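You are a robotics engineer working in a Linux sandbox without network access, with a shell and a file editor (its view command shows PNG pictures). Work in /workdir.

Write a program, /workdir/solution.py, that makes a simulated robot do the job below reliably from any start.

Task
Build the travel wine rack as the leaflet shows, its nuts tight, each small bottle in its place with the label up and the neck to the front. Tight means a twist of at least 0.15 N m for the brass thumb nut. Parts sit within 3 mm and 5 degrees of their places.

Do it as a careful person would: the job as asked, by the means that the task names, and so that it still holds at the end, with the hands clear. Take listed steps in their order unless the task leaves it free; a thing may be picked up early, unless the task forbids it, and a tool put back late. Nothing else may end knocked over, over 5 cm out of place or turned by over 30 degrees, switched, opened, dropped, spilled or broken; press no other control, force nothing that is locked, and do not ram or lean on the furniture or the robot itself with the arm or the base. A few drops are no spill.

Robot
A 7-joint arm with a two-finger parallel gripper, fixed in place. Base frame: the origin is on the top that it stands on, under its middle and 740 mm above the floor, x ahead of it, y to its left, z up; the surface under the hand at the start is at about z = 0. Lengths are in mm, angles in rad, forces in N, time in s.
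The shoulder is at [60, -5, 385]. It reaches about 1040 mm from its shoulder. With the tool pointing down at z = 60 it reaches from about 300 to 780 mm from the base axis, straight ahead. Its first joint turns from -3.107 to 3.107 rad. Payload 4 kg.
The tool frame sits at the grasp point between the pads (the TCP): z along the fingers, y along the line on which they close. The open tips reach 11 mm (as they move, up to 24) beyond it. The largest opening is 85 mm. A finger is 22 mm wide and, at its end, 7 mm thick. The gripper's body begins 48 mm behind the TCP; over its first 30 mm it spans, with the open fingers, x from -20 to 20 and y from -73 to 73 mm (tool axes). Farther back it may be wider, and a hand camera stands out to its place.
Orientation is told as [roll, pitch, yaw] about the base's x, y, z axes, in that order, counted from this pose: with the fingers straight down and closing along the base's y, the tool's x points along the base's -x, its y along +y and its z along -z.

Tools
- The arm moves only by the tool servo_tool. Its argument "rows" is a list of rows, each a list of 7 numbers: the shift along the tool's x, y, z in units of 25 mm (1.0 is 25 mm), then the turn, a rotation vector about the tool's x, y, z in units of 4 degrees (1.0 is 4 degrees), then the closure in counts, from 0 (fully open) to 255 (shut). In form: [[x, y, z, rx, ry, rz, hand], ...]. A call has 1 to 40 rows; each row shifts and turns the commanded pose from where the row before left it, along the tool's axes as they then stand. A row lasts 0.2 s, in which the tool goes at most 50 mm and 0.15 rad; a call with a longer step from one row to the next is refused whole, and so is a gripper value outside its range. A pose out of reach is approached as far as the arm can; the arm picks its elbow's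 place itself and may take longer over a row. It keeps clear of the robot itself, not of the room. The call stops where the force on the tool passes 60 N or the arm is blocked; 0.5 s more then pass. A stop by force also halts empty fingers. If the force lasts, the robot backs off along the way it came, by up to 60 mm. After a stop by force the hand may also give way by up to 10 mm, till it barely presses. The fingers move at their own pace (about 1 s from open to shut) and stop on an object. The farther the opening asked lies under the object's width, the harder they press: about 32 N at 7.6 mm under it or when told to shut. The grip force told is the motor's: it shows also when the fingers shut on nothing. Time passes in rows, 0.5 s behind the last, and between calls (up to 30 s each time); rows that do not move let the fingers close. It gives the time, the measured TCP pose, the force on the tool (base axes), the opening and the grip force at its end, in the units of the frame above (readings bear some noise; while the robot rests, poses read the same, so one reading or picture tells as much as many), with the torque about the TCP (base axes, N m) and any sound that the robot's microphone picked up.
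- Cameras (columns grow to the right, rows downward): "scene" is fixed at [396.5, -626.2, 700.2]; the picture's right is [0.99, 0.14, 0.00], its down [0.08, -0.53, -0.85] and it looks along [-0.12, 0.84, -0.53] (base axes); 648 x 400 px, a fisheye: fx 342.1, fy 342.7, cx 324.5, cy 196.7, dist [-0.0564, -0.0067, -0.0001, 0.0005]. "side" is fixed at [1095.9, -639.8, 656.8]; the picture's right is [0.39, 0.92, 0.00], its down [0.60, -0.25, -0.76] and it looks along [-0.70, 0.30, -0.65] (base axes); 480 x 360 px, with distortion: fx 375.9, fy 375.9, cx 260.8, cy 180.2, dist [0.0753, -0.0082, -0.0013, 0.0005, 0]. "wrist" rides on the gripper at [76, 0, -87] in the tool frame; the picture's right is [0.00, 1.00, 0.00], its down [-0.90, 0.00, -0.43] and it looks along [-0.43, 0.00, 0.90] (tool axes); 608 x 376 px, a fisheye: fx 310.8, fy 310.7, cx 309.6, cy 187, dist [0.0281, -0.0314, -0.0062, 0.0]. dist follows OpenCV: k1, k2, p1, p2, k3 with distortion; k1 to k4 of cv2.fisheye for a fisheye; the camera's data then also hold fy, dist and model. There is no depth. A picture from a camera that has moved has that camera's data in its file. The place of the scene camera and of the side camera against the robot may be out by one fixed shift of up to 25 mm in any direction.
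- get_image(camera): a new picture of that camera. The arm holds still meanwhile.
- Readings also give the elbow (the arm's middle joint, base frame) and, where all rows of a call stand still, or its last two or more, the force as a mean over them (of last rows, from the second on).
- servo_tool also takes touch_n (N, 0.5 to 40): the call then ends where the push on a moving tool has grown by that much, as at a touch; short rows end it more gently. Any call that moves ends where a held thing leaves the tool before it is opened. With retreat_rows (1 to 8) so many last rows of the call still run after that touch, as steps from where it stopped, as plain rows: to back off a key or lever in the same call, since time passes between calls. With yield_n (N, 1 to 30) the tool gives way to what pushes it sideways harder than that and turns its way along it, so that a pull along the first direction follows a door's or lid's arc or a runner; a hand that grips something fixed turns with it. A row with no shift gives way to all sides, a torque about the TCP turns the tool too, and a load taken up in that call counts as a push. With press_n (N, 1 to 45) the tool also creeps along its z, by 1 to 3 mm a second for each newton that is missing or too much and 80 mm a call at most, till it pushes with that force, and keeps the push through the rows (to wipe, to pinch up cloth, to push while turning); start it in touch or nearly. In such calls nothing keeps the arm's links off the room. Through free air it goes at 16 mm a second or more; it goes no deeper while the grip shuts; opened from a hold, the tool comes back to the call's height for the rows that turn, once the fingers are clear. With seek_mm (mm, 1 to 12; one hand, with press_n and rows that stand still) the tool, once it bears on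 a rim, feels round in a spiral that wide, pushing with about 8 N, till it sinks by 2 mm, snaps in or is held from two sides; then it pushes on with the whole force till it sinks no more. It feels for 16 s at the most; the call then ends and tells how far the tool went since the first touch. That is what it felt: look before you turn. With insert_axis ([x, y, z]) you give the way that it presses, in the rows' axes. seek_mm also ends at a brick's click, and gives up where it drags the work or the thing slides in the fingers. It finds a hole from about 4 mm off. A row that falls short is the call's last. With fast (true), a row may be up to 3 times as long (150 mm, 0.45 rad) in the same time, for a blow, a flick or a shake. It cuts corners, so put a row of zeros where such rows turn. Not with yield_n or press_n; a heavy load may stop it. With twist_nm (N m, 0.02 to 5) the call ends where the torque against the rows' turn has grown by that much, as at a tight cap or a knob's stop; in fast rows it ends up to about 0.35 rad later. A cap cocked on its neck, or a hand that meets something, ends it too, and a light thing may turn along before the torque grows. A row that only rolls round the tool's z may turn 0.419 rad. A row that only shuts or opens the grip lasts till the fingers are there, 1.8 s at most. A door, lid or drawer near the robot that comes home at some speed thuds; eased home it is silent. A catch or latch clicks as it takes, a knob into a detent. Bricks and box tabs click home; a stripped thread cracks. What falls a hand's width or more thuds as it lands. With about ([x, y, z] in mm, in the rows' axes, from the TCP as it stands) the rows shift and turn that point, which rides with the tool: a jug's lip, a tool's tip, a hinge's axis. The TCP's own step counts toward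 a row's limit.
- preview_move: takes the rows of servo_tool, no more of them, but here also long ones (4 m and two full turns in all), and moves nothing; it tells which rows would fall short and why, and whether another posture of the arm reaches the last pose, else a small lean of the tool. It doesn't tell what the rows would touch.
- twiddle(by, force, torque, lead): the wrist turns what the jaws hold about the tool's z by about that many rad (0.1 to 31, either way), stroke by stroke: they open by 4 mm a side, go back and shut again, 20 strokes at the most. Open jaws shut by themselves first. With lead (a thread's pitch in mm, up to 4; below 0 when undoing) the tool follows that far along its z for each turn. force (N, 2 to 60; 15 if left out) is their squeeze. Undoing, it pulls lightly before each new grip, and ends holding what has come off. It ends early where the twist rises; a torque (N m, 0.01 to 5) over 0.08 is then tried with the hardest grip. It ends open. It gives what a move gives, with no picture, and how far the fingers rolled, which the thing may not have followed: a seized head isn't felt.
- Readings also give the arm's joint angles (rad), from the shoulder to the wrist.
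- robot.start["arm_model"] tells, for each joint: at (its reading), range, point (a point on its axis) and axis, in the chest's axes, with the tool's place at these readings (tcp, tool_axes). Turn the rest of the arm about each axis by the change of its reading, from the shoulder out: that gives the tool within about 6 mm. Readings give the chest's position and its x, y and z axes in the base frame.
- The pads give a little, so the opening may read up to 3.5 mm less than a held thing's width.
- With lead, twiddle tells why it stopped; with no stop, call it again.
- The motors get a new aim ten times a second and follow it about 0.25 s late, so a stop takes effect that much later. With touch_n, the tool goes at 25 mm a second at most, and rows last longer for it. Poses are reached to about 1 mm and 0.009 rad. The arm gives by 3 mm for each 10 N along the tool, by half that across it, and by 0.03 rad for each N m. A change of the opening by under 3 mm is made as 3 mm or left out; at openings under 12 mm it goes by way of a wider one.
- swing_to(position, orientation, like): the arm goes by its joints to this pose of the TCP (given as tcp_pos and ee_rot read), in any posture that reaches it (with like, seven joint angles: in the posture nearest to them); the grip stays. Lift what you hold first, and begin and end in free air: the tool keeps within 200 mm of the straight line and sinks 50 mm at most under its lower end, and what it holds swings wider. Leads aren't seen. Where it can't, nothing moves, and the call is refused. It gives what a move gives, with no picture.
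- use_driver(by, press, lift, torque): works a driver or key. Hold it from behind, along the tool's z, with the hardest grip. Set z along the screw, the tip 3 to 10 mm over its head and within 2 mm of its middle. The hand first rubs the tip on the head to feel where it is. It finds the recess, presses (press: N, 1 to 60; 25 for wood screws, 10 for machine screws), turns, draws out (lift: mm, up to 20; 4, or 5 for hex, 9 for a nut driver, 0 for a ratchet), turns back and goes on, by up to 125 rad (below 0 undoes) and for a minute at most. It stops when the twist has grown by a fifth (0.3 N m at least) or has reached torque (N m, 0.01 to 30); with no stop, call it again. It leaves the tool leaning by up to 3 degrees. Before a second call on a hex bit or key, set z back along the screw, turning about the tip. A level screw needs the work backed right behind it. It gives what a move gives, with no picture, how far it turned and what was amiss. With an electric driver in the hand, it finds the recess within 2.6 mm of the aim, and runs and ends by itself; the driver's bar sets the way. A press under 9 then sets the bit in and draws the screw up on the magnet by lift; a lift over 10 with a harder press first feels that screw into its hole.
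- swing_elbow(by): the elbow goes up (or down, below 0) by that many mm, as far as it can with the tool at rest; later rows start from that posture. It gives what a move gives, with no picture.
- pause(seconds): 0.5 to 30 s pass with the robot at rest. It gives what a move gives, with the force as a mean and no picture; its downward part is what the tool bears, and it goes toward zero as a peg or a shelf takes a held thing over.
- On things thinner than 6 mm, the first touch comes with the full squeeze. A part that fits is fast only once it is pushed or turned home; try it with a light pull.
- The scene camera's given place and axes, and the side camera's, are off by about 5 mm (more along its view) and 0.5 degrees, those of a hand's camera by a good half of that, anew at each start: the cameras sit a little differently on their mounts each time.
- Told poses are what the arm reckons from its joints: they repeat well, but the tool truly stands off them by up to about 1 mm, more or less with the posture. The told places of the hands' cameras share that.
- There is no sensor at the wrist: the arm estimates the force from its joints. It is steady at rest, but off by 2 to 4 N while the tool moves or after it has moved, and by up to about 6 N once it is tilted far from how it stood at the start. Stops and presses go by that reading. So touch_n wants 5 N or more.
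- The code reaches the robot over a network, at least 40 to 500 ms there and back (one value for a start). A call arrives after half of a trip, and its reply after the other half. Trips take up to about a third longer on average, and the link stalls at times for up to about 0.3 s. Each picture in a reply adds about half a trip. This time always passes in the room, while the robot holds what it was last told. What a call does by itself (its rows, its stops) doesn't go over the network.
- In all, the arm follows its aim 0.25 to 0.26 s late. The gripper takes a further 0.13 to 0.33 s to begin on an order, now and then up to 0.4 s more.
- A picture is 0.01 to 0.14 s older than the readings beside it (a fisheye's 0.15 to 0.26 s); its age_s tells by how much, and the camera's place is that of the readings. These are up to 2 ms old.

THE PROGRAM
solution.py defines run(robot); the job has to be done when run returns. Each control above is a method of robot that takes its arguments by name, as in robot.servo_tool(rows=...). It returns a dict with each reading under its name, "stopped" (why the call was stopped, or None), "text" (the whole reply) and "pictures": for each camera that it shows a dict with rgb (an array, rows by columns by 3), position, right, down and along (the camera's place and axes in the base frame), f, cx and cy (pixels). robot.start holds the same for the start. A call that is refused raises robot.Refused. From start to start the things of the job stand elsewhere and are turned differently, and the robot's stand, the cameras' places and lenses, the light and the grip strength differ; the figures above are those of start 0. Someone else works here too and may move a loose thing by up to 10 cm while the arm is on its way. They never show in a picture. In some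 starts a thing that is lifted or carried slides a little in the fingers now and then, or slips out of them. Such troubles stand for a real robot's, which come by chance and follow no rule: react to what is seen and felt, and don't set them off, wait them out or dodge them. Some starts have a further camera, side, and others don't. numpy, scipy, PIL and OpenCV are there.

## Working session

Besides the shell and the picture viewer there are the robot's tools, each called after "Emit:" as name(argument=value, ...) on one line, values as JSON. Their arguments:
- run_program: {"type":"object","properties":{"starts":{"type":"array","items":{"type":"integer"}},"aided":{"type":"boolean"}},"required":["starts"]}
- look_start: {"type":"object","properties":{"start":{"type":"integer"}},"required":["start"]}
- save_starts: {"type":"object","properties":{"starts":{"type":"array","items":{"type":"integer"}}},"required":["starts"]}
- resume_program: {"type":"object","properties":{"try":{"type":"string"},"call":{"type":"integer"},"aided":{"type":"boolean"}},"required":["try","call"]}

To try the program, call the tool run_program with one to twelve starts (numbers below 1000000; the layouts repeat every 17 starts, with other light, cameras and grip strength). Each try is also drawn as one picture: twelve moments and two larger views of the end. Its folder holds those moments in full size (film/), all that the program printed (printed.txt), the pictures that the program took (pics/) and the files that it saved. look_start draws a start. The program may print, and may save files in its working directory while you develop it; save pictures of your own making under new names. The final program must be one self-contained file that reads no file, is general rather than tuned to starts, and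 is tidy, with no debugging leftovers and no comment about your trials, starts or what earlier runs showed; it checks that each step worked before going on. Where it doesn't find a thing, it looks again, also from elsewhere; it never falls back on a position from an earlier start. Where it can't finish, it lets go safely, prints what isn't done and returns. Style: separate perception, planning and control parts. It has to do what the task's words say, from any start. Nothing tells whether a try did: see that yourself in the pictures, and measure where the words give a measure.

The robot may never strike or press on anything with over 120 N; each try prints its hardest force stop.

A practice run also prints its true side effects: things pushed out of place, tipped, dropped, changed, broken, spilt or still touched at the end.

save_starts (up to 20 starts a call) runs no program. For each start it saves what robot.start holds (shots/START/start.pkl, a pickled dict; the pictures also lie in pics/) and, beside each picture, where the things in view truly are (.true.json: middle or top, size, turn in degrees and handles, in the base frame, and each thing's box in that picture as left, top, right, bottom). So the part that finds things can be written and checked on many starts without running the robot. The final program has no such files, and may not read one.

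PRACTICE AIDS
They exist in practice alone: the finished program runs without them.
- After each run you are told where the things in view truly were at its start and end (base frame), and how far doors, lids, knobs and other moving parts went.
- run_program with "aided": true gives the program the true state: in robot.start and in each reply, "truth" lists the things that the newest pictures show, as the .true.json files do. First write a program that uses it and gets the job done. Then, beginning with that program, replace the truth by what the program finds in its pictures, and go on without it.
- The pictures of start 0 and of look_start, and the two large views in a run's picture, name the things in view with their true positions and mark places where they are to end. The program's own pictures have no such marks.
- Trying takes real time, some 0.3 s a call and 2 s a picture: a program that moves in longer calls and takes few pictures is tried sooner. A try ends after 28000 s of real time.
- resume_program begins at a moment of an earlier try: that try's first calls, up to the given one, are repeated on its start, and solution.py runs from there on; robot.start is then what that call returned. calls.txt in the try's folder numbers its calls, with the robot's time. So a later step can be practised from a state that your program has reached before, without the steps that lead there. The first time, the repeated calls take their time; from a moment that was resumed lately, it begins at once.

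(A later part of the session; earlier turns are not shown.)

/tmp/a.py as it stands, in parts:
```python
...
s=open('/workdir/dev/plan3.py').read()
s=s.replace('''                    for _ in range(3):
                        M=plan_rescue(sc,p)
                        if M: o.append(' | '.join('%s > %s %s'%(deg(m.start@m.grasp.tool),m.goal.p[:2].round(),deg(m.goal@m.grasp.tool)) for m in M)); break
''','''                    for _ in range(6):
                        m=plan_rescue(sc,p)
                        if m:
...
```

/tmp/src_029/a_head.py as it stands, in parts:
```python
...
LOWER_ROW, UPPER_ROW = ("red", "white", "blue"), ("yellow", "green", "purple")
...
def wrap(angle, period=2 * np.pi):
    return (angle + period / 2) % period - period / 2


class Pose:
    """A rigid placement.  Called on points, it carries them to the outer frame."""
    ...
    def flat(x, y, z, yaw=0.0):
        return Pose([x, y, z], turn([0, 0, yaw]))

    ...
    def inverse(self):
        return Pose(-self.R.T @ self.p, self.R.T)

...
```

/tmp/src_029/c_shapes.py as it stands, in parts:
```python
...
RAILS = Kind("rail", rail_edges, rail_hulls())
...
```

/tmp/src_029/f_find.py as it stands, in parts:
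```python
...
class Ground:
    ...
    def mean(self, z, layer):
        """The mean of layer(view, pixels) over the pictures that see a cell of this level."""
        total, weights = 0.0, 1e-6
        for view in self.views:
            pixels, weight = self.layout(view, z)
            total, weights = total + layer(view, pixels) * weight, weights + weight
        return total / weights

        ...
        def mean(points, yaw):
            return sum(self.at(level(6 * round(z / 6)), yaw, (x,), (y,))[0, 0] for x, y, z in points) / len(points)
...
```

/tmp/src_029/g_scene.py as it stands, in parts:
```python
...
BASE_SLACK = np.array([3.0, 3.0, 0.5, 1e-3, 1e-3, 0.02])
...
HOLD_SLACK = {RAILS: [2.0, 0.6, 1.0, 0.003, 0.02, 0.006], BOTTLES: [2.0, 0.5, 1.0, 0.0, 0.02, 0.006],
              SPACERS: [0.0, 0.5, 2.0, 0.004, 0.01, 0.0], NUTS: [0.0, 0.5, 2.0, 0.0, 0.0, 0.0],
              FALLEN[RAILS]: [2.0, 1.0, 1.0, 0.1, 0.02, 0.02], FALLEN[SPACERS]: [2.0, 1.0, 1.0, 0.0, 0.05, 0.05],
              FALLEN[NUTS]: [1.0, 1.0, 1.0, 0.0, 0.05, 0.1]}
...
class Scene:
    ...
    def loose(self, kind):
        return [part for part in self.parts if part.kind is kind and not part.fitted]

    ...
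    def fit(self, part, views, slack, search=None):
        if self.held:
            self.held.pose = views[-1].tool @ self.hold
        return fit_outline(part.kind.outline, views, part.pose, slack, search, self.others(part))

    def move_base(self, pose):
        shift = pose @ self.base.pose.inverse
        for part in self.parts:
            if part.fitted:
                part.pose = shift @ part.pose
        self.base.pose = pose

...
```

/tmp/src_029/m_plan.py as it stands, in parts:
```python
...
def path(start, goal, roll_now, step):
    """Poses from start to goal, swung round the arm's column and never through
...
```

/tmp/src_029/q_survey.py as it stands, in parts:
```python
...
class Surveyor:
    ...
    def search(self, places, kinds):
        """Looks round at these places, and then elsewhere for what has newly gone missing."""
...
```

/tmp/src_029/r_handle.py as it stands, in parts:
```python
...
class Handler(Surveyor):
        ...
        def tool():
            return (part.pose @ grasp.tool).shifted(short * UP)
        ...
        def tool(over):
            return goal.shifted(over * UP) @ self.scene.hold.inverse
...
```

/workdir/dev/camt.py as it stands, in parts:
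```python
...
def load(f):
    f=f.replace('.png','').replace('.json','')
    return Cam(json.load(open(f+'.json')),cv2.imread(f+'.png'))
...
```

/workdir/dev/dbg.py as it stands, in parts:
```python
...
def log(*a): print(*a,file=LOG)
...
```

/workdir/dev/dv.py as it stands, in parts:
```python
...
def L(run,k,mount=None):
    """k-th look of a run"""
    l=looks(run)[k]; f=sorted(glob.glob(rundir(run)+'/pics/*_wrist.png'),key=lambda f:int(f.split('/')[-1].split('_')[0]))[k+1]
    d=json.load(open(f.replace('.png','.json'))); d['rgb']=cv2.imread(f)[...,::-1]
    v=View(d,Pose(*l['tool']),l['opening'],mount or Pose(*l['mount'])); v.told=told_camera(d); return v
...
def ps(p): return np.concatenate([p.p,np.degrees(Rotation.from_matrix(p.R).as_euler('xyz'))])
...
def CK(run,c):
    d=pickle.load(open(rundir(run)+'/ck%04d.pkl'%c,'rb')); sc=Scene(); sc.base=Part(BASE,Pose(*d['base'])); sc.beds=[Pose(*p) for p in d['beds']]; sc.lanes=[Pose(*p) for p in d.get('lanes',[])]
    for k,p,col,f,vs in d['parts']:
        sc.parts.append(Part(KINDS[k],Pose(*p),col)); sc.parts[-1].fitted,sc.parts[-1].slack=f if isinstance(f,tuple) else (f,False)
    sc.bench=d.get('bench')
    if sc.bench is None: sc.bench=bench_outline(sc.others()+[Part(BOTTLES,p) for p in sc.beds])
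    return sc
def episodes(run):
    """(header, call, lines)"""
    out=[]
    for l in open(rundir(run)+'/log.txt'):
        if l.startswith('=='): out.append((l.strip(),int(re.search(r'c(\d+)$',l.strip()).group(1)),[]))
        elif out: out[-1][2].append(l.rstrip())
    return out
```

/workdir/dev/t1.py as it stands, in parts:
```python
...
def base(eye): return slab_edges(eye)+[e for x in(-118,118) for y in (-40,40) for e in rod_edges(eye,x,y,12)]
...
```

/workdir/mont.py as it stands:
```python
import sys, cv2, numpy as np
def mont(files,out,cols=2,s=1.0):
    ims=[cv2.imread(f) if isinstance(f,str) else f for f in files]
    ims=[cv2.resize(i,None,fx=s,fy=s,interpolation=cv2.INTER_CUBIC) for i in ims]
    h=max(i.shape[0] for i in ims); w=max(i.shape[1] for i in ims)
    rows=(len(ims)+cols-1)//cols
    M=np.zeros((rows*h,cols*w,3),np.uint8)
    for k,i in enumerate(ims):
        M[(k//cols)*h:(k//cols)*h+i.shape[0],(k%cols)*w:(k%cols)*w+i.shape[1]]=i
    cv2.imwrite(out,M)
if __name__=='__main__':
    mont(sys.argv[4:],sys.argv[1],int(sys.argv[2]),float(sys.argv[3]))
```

View /workdir/v/m.png

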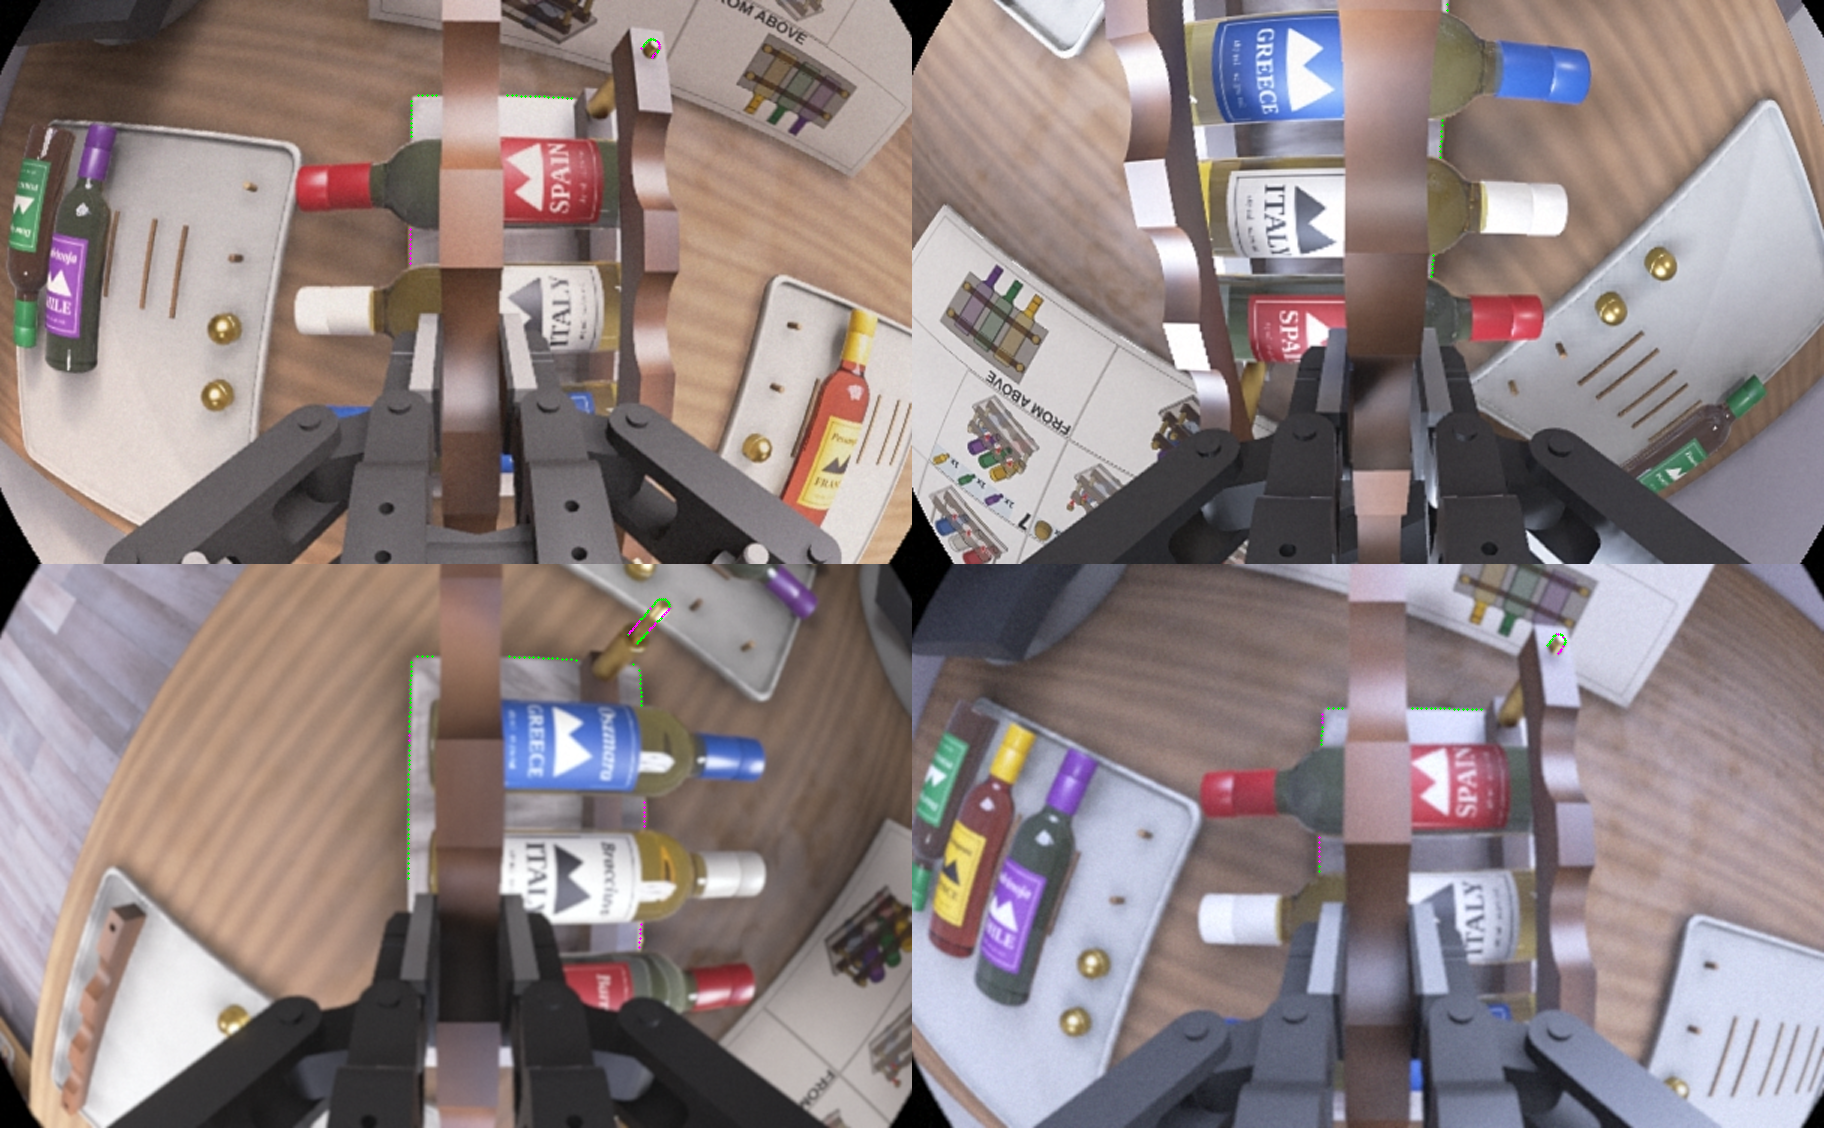

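```bash
cd /workdir && cat > /tmp/p.py <<'EOF'
exec(open('/workdir/dev/dv.py').read())
import os
for d in sorted(glob.glob('/workdir/runs/02[79]_start*')):
    r=(int(d.split('/')[-1][:3]),int(d.split('start')[1]))
    txt=open(d+'/log.txt').read()
    cal=[float(x) for x in re.findall(r'calib True \[.*?\] \[(.*?)\]',txt)[-1].split()]
    E=episodes(r); o=[]
    for e,f in zip(E,E[1:]):
        if 'INSPECT' in e[0] and os.path.exists(d+'/ck%04d.pkl'%f[1]):
            b=Pose(*pickle.load(open(d+'/ck%04d.pkl'%f[1],'rb'))['base'])
            dd=b.R.T@(b.p-cal[:3]); o.append('%4.1f %4.1f %4.1f %5.2f |'%(*dd,wrap(np.degrees(b.yaw)-cal[5],180)))
    print(r[1],*o)
EOF
OMP_NUM_THREADS=1 python3 /tmp/p.py
```

```text
200  0.1 -0.4 -0.4  0.01 |  0.3 -0.5 -0.3 -0.03 |  0.3 -0.3  0.1 -0.01 |  0.2 -0.3 -0.2 -0.00 |  0.4  0.2 -0.0  0.12 |
201 -0.1 -0.0 -0.5  0.00 | -0.0  0.2 -0.7 -0.09 |
202 -0.3 -0.3 -0.9  0.05 | -0.7 -0.2 -0.8  0.05 | -0.3 -0.0 -1.0  0.00 | -0.6 -0.2 -0.8  0.09 | -0.2 -0.2 -0.7  0.13 |
203  0.2  0.1 -0.5 -0.12 | -0.2  0.1 -0.5 -0.14 |  0.1  0.1 -0.9 -0.10 | -0.3  0.4 -1.0 -0.10 | -0.4  0.3 -1.1 -0.18 | -0.1 -0.0 -1.3 -0.09 |
204 -0.0 -0.3 -0.3 -0.10 | -0.0  0.1 -0.2 -0.03 | -0.2  0.1 -0.2  0.02 | -0.3  0.0 -0.4 -0.03 |  0.3  0.1 -0.6  0.10 |
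205  0.6  0.1 -0.3 -0.06 |  0.4  0.2 -0.3 -0.09 |  0.5  0.1 -0.8 -0.16 |  0.3  0.2 -0.4 -0.11 |  0.3 -0.0 -0.8  0.01 |
206  0.2  0.0 -0.8  0.02 |  0.1  0.2 -0.7 -0.00 |  0.1  0.3 -0.8 -0.02 |  0.1 -0.1 -1.0 -0.00 |  0.3  0.2 -1.0 -0.07 |  0.2  0.2 -0.7 -0.07 |  0.2  0.3 -1.0 -0.13 |
207  0.2 -0.3 -0.2 -0.01 | -0.0  0.0 -0.1  0.01 | -0.1 -0.0 -0.3  0.06 |  0.1 -0.1 -0.2  0.07 | -0.0  0.1 -0.1  0.08 |
208 -0.2 -0.1 -0.5 -0.02 | -0.1 -0.2 -0.5 -0.00 | -0.1 -0.1 -0.5  0.11 | -0.3  0.0 -0.4  0.09 |  0.3  0.1 -0.6 -0.07 |
209  0.3 -0.1  0.5 -0.04 | -0.0 -0.1  0.2 -0.08 |  0.2 -0.1  0.6 -0.00 |  0.3 -0.1  0.6 -0.04 |  0.1 -0.3  0.4 -0.02 |
210  0.1  0.4 -0.2 -0.02 |  0.4  0.0  0.2 -0.06 |  0.4  0.0  0.1 -0.01 |  0.1  0.2  0.3 -0.04 |  0.3  0.1  0.2  0.06 |  0.2  0.3  0.1  0.02 | -0.0  0.2 -0.0  0.10 |
211  0.7  0.5 -1.3 -0.07 |  0.2  0.2 -1.2 -0.03 |  0.4  0.9 -1.2 -0.06 |  0.9  0.3 -1.2 -0.04 |  0.3  0.3 -1.0  0.01 |
214 -0.3  0.4  0.2  0.03 | -0.1 -0.0 -0.4  0.08 | -0.2  0.1 -0.2  0.08 |  0.2  0.4 -0.2  0.10 |  0.6  0.1 -0.3  0.14 |
215  0.1  0.0 -0.4 -0.05 |  0.1 -0.2 -0.5 -0.06 |  0.1 -0.0 -0.3 -0.01 | -0.2 -0.1 -0.5 -0.03 | -0.1  0.1 -0.5  0.05 |
216  0.1 -0.1 -0.3 -0.03 |  0.1  0.1 -0.5 -0.06 |  0.1  0.1 -0.6  0.00 |  0.1  0.1 -0.4  0.07 |  0.0 -0.1 -0.7 -0.02 |
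217  0.4  0.3 -0.9  0.04 |  0.3  0.5 -0.8  0.02 |  0.5  0.3 -0.8 -0.01 |  0.2  0.2 -0.7  0.09 |  0.5  0.1 -1.2  0.14 |
218  0.0  0.2 -0.5 -0.07 | -0.1 -0.1 -0.5 -0.02 |  0.3 -0.0 -0.4 -0.12 | -0.2 -0.2 -0.2 -0.01 | -0.1  0.1 -0.8 -0.06 |
219 -0.1  0.2 -0.8  0.05 | -0.1 -0.0 -0.6  0.02 | -0.1  0.1 -0.6  0.05 |
220  0.2 -0.2 -0.1 -0.01 | -0.2 -0.0 -0.2 -0.03 | -0.2  0.1 -0.5 -0.01 |
221 -0.4  0.3 -0.7  0.05 | -0.3 -0.1 -0.0  0.05 | -0.2  0.1 -0.6  0.03 | -0.3  0.1 -0.1  0.05 | -0.5 -0.2 -0.3  0.04 | -0.2  0.3 -0.4  0.11 |
222 -0.1  0.1 -0.9  0.04 |  0.3 -0.2 -0.9  0.00 | -0.0 -0.4 -1.0  0.05 |  0.2 -0.3 -1.2  0.07 |  0.3 -0.1 -1.4  0.05 |
223  0.2  0.2 -0.1  0.00 |  0.3 -0.1 -0.7 -0.03 |  0.2 -0.2 -0.9 -0.07 |  0.3 -0.3 -1.2 -0.12 |  0.3  0.1 -1.3 -0.24 |
224 -0.4  0.0 -0.2 -0.06 | -0.1 -0.2 -0.3 -0.03 | -0.2 -0.1  0.0 -0.04 | -0.2 -0.1  0.4  0.01 | -0.1 -0.3  0.0 -0.08 |
225  0.5  0.5 -0.3 -0.01 |  0.2 -0.0 -0.1 -0.01 |  0.9  0.2 -0.6  0.05 |  0.6 -0.2 -0.1  0.04 |  0.8  0.3 -0.0  0.15 |
```

```bash
cd /workdir && cat > dev/h1.py <<'EOF'
exec(open('/workdir/dev/dv.py').read())
import os
out=[]
for d in sorted(glob.glob('/workdir/runs/02[789]_start*')):
    r=(int(d.split('/')[-1][:3]),int(d.split('start')[1]))
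    if r[1]%2!=int(sys.argv[1]): continue
    txt=open(d+'/log.txt').read()
    cal=[float(x) for x in re.findall(r'calib True \[.*?\] \[(.*?)\]',txt)[-1].split()]
    multi=None; E=episodes(r)
    for i,(h,c,ls) in enumerate(E):
        if not os.path.exists(d+'/ck%04d.pkl'%c) or 'INSPECT' in h: continue
        if multi is None:
            b=CK(r,c).base.pose; multi=Pose.flat(*cal[:3],b.yaw+wrap(np.radians(cal[5])-b.yaw,np.pi))
        if i and 'INSPECT' in E[i-1][0]:
            b=CK(r,c).base.pose; multi=Pose.flat(*b.p[:2],cal[2],b.yaw)
        m=re.match(r'== TAKE rail \[(.*?)\] to \[(\S+) (\S+) (\S+)',h)
        if not m or abs(abs(float(m.group(3)))-40)>.5: continue
        zs=[l for l in ls if l.strip().startswith('z ')]
        if not zs: continue
        sc=CK(r,c); st=[float(x) for x in m.group(1).split()]
        part=min(sc.loose(RAILS),key=lambda p:np.linalg.norm(p.pose.p-st[:3]))
        pre=[int(x) for l in ls for x in re.findall(r'L(\d+)  rail',l)]; held=[int(x) for l in ls for x in re.findall(r'L(\d+) HELD rail',l)]
        bs=[int(x) for l in ls for x in re.findall(r'L(\d+)  base',l)]
        if not bs or np.linalg.norm(sc.base.pose.p-multi.p)>4: continue
        pre=[k for k in pre if k<held[0]]; P=[]; VS=[L(r,k) for k in pre]
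        for v,w in zip(VS,(7,3,2,2,2)):
            sw=RAILS.swing; part.pose=sc.fit(part,[v],[4,4,.7,1e-4,1e-4,4*sw],[w,w,0,0,0,w*sw/2]).pose; P.append(part.pose)
        joint=sc.fit(part,VS,[4,4,2,1e-4,1e-4,4*sw]).pose
        hold0=VS[-1].tool.inverse@part.pose; sc.held=part; rec=dict(r=r,c=c,bad=len(zs)>4 or any('MISHAP' in l for l in ls),z=float(m.group(4)),pitch=np.degrees(np.arcsin(hold0.R[2,0])),
            pre=[ps(part.pose.inverse@p) for p in P]+[ps(part.pose.inverse@joint)],h0y=hold0.p[1],loose=[],tight=[],tilt=[],ql=[],qt=[])
        for k in held[:3]:
            v=L(r,k); sc.hold=hold0; ref=v.tool@hold0
            f=sc.fit(part,[v],HOLD_SLACK[RAILS],[3,1,6,0,.05,0]); rec['loose'].append(ps(ref.inverse@f.pose)); rec['ql'].append(f.quality)
            f=sc.fit(part,[v],[1e-3,.6,3,1e-4,1e-4,1e-4],[0,1,6,0,0,0]); rec['tight'].append(ps(ref.inverse@f.pose)); rec['qt'].append(f.quality); ht=v.tool.inverse@f.pose
            f=sc.fit(part,[v],[1e-3,.6,3,1e-4,.02,1e-4],[0,1,6,0,.05,0]); rec['tilt'].append(ps(ref.inverse@f.pose))
            if k==bs[0]:
                sc.hold=ht; used=sc.fit(sc.base,[v],BASE_SLACK,[4,4,0,0,0,.015]).pose; rec['used']=ps(multi.inverse@used)
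                sc.move_base(multi); f=sc.fit(sc.base,[v],[2,2,1e-3,1e-4,1e-4,1e-4],[4,4,0,0,0,0]); rec['xy']=ps(multi.inverse@f.pose); rec['qb']=f.quality
                rec['flip']=np.sign((multi.inverse@ref).R[0,0]); rec['toolx']=np.sign((multi.inverse@v.tool).R[0,0])
        out.append(rec)
pickle.dump(out,open('/tmp/h1_%s.pkl'%sys.argv[1],'wb'))
EOF
export OMP_NUM_THREADS=1; time (python3 dev/h1.py 0 & python3 dev/h1.py 1; wait); cat > /tmp/p.py <<'EOF'
import pickle,numpy as np
np.set_printoptions(precision=2,suppress=True,linewidth=190)
R=[x for i in (0,1) for x in pickle.load(open('/tmp/h1_%d.pkl'%i,'rb')) if 'xy' in x]
def st(n,a): a=np.array(a); print('  %-8s'%n,'med',np.median(a,0),'p68',np.percentile(abs(a),68,axis=0),'p95',np.percentile(abs(a),95,axis=0))
for lv in (16,98):
    S=[x for x in R if not x['bad'] and x['z']==lv]; print('OK',lv,len(S))
    st('pre0',[x['pre'][0][[0,1,2,5]] for x in S]); st('joint',[x['pre'][-1][[0,1,2,5]] for x in S])
    st('holdy',[[x['tight'][1][1]*x['flip']*x['toolx']+x['h0y']*-1,x['h0y']] for x in S])
    st('loose1',[x['loose'][1][[0,1,4,5]] for x in S]); st('tilt',[[x['tilt'][i][4] for i in (0,1,2)]+[x['tilt'][2][4]-x['tilt'][1][4],x['tilt'][2][2]-x['tilt'][1][2],x['tight'][0][2]] for x in S])
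    st('q',[[x['ql'][1],x['qt'][1],x['qb']] for x in S]); print('   qmin',np.min([[x['ql'][1],x['qt'][1],x['qb']] for x in S],0))
    st('used',[x['used'][[0,1,5]]*[x['toolx'],x['toolx'],1] for x in S]); st('xy',[x['xy'][:2]*x['toolx'] for x in S])
for x in R:
    if x['bad']: print(x['r'],int(x['z']),'p%3.0f'%x['pitch'],'holdx %.1f pre0x %.1f jointx %.1f'%(x['loose'][1][0]*x['flip'],x['pre'][0][0]*x['flip'],x['pre'][-1][0]*x['flip']),'used',x['used'][[0,1,5]],'xy',x['xy'][:2],'q%.2f'%x['qb'],'tilt',np.array(x['tilt'])[:,4])
EOF
python3 /tmp/p.py
```

```text
OK 16 49
  pre0     med [-0.01 -0.01 -0.49  0.  ] p68 [0.31 0.26 0.54 0.04] p95 [0.67 0.6  0.85 0.1 ]
  joint    med [ 0.01 -0.    0.04 -0.  ] p68 [0.16 0.07 0.11 0.02] p95 [0.4  0.29 0.23 0.07]
  holdy    med [-0.17  0.13] p68 [0.24 0.27] p95 [0.39 0.52]
  loose1   med [-0.02  0.    0.04 -0.03] p68 [0.55 0.31 0.33 0.12] p95 [1.1  0.51 0.72 0.27]
  tilt     med [ 0.01 -0.02 -0.02 -0.   -0.01  0.  ] p68 [0.1  0.18 0.2  0.07 0.03 0.07] p95 [0.3  0.31 0.5  0.26 0.16 0.2 ]
  q        med [0.92 0.88 0.99] p68 [0.94 0.9  1.  ] p95 [0.97 0.97 1.  ]
   qmin [0.77 0.73 0.86]
  used     med [-0.07 -0.01 -0.03] p68 [0.45 0.23 0.09] p95 [0.68 0.51 0.15]
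  xy       med [ 0.01 -0.01] p68 [0.35 0.25] p95 [0.67 0.54]
OK 98 47
  pre0     med [ 0.06  0.06 -0.28 -0.02] p68 [0.26 0.28 0.45 0.07] p95 [0.49 0.58 0.7  0.13]
  joint    med [ 0.    0.    0.09 -0.02] p68 [0.16 0.11 0.17 0.04] p95 [0.45 0.24 0.4  0.07]
  holdy    med [-0.15  0.08] p68 [0.32 0.23] p95 [0.46 0.4 ]
  loose1   med [-0.01 -0.06  0.04 -0.04] p68 [0.18 0.28 0.28 0.11] p95 [0.58 0.63 0.55 0.3 ]
  tilt     med [ 0.01 -0.04  0.02  0.02 -0.01  0.02] p68 [0.13 0.15 0.26 0.12 0.12 0.16] p95 [0.32 0.6  0.68 0.41 0.64 0.42]
  q        med [0.93 0.9  0.93] p68 [0.96 0.94 0.96] p95 [0.99 0.98 1.  ]
   qmin [0.77 0.66 0.78]
  used     med [-0.11  0.   -0.01] p68 [0.48 0.46 0.12] p95 [1.23 1.11 0.36]
  xy       med [-0.33  0.02] p68 [0.54 0.43] p95 [1.15 0.8 ]
(27, 204) 98 p-15 holdx -0.2 pre0x 0.3 jointx 0.3 used [-0.39  1.09 -0.36] xy [-0.16  0.24] q0.72 tilt [-0.19 -0.1  -0.15]
(28, 206) 16 p  0 holdx 0.2 pre0x -0.1 jointx -0.1 used [-1.   -0.63 -0.16] xy [-0.72 -0.63] q0.88 tilt [ 0.08 -0.25 -0.2 ]
(29, 214) 98 p  6 holdx 0.0 pre0x -0.4 jointx -0.0 used [ 0.01 -0.76  1.56] xy [ 0.   -0.22] q0.53 tilt [-0.03  0.12  0.16]
(29, 216) 16 p -0 holdx 1.5 pre0x 0.1 jointx -0.0 used [-0.31 -0.04 -0.51] xy [-1.67  0.04] q0.71 tilt [ 0.11 -0.1   2.17]
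(29, 216) 16 p  0 holdx 1.0 pre0x -0.1 jointx -0.0 used [ 0.29 -0.46  0.02] xy [ 0.19 -0.48] q0.88 tilt [ 0.18 -0.04  0.54]
(29, 218) 98 p 33 holdx 0.1 pre0x 0.2 jointx 0.0 used [ 0.27 -0.84 -0.54] xy [ 0.63 -0.06] q0.85 tilt [0.2  0.12 2.4 ]
(29, 220) 98 p 24 holdx 0.2 pre0x 0.3 jointx 0.2 used [ 0.18 -1.88 -1.01] xy [0.61 0.41] q0.87 tilt [-0.1  -0.14  2.97]
(27, 201) 16 p  0 holdx -0.5 pre0x -0.2 jointx -0.2 used [ 0.6  -0.14 -0.04] xy [ 0.5  -0.16] q1.00 tilt [-0.19  0.17  2.02]
(27, 203) 16 p  0 holdx -0.3 pre0x 0.8 jointx 0.5 used [ 0.39 -0.04 -0.06] xy [ 0.17 -0.09] q1.00 tilt [ 0.04 -0.02  0.02]
(27, 203) 98 p-24 holdx -0.1 pre0x -0.2 jointx -0.1 used [ 0.82 -1.37 -0.62] xy [ 1.  -0.1] q0.74 tilt [ 0.04  0.01 -2.64]
(28, 213) 16 p  0 holdx 0.2 pre0x -0.2 jointx -0.3 used [-1.19 -0.34 -0.11] xy [-1.02 -0.25] q0.92 tilt [-0.03 -0.08 -0.07]
(29, 217) 16 p  0 holdx 0.5 pre0x -0.3 jointx -0.3 used [-0.7  -0.76 -0.07] xy [-0.65 -0.84] q0.85 tilt [-0.22 -0.34 -0.26]
(29, 219) 98 p 24 holdx -0.1 pre0x -0.4 jointx -0.2 used [-0.05  0.55 -0.47] xy [-0.59 -0.01] q0.90 tilt [-0.3  -0.44  0.42]
real	0m50.453s
user	1m34.908s
sys	0m1.142s
```

```bash
cd /workdir && cat > /tmp/p.py <<'EOF'
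exec(open('/workdir/dev/dv.py').read())
V_=lambda s:np.array([float(x) for x in re.search(r'\[(.*?)\]',s).group(1).split()])
rows=[]
for d in sorted(glob.glob('/workdir/runs/02[0789]_start*')):
    r=(int(d.split('/')[-1][:3]),int(d.split('start')[1])); pend={}
    for h,c,ls in episodes(r):
        m=re.match(r'== TAKE (\w+) bottle .* to \[(\S+) (\S+) (\S+)',h)
        if m and abs(float(m.group(3))+37)<.1:
            H=[V_(l) for l in ls if 'HELD' in l]; B=[V_(l) for l in ls if re.search(r'L\d+  base',l)]; P=[V_(l) for l in ls if re.search(r'L\d+  %s bottle'%m.group(1),l)]
            if B and len(H)>2: pend[m.group(1)]=(np.array(H),B[0],np.array(P))
        if 'INSPECT' in h:
            for l in ls:
                m=re.search(r'L\d+  (\w+) bottle',l)
                if m and m.group(1) in pend:
                    H,B,P=pend.pop(m.group(1)); e=V_(l); rows.append((m.group(1),r,H.sum(0),B,e,H[:,0],P[:,0]))
for col in LOWER_ROW+UPPER_ROW:
    S=[x for x in rows if x[0]==col]
    # bottle x = -rack y
    e=np.array([x[4][0] for x in S]); h=np.array([x[2][0] for x in S]); b=np.array([-x[3][1] for x in S])
    print(col,len(S),'err %.2f±%.2f'%(e.mean(),e.std()),'hold %.2f±%.2f'%(h.mean(),h.std()),'without hold %.2f±%.2f'%((e+h).mean(),(e+h).std()),'max %.1f %.1f'%(abs(e).max(),abs(e+h).max()),'| z',np.percentile([x[2][2] for x in S],[0,10,50,90,100]),'tilt',np.percentile([x[2][4] for x in S],[0,10,50,90,100]))
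for x in rows:
    if abs(x[4][0])>1.5 or abs(x[2][0])>1.8: print(x[0],x[1],'err',x[4][0],'hold',x[5],'pre',x[6],'sum',x[2][[0,2,4]])
EOF
OMP_NUM_THREADS=1 python3 /tmp/p.py
```

```text
red 29 err 0.04±0.55 hold -1.02±0.55 without hold -0.98±0.54 max 1.2 2.1 | z [-4.9  -3.28  0.6   0.7   1.2 ] tilt [-2.8   0.28  0.6   1.02  2.7 ]
white 28 err -0.32±1.12 hold 0.22±0.50 without hold -0.10±0.94 max 2.6 1.8 | z [-6.8  -3.3  -0.3   0.13  2.4 ] tilt [-1.6  -0.89  0.    0.33  2.2 ]
blue 28 err 0.55±0.68 hold 0.04±0.14 without hold 0.60±0.73 max 2.1 2.2 | z [-6.   -3.84 -0.05  0.16  0.8 ] tilt [-0.4  -0.3  -0.1   0.36  0.7 ]
yellow 20 err 0.20±0.85 hold -0.20±0.37 without hold 0.01±0.90 max 1.4 1.4 | z [-7.   -5.03 -0.25  0.    0.3 ] tilt [-0.6  -0.1   0.15  0.83  1.5 ]
green 20 err 0.49±0.73 hold -0.00±0.15 without hold 0.49±0.77 max 1.9 2.0 | z [-7.6  -4.13 -0.1   0.11  0.3 ] tilt [-0.2  -0.1   0.    0.51  3.  ]
purple 20 err -0.11±0.91 hold -0.18±0.58 without hold -0.29±0.99 max 1.7 1.8 | z [-4.8  -1.49 -0.1   0.65  1.9 ] tilt [-0.3  -0.12  0.25  0.81  2.7 ]
purple (27, 202) err -1.6 hold [-0.2 -0.5  0.6] pre [ 0.9  0.1 -0.2] sum [-0.1  0.   0.2]
red (27, 203) err 0.7 hold [-0.4 -0.8 -0.9] pre [1.  0.4 0.1] sum [-2.1  1.2  1.1]
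white (27, 203) err -2.6 hold [0.7 0.  0.1] pre [0.7 0.6 0.1] sum [ 0.8 -0.7 -1.6]
white (27, 204) err -1.7 hold [ 0.6  0.4 -0.3] pre [0.6 0.5 0.1] sum [ 0.7 -0.8 -0.8]
purple (27, 208) err 1.7 hold [ 0.1 -0.  -0. ] pre [-0.5 -0.   0.4] sum [0.1 0.  0. ]
white (27, 210) err -2.4 hold [ 0.7  0.  -0. ] pre [0.6 0.5 0.2] sum [ 0.7 -0.7 -1.3]
green (27, 211) err 1.9 hold [ 0.1 -0.   0. ] pre [ 0.3  0.3 -0.1] sum [ 0.1 -0.1 -0.2]
red (29, 218) err 1.1 hold [-1.1 -1.   0.1] pre [0.6 0.2 0.1 0.  0.2] sum [-2.   0.6  1.1]
white (29, 221) err -2.3 hold [0.5 0.2 0.1] pre [ 0.8 -0.1  0. ] sum [ 0.8 -0.4 -1.1]
white (29, 222) err -1.5 hold [0.  2.2 0.1] pre [-0.4  0.3  0.1] sum [ 2.3  2.4 -0.7]
blue (29, 225) err 2.1 hold [ 0.1 -0.   0. ] pre [-0.3 -0.1 -0.2] sum [ 0.1 -0.1 -0.3]
```

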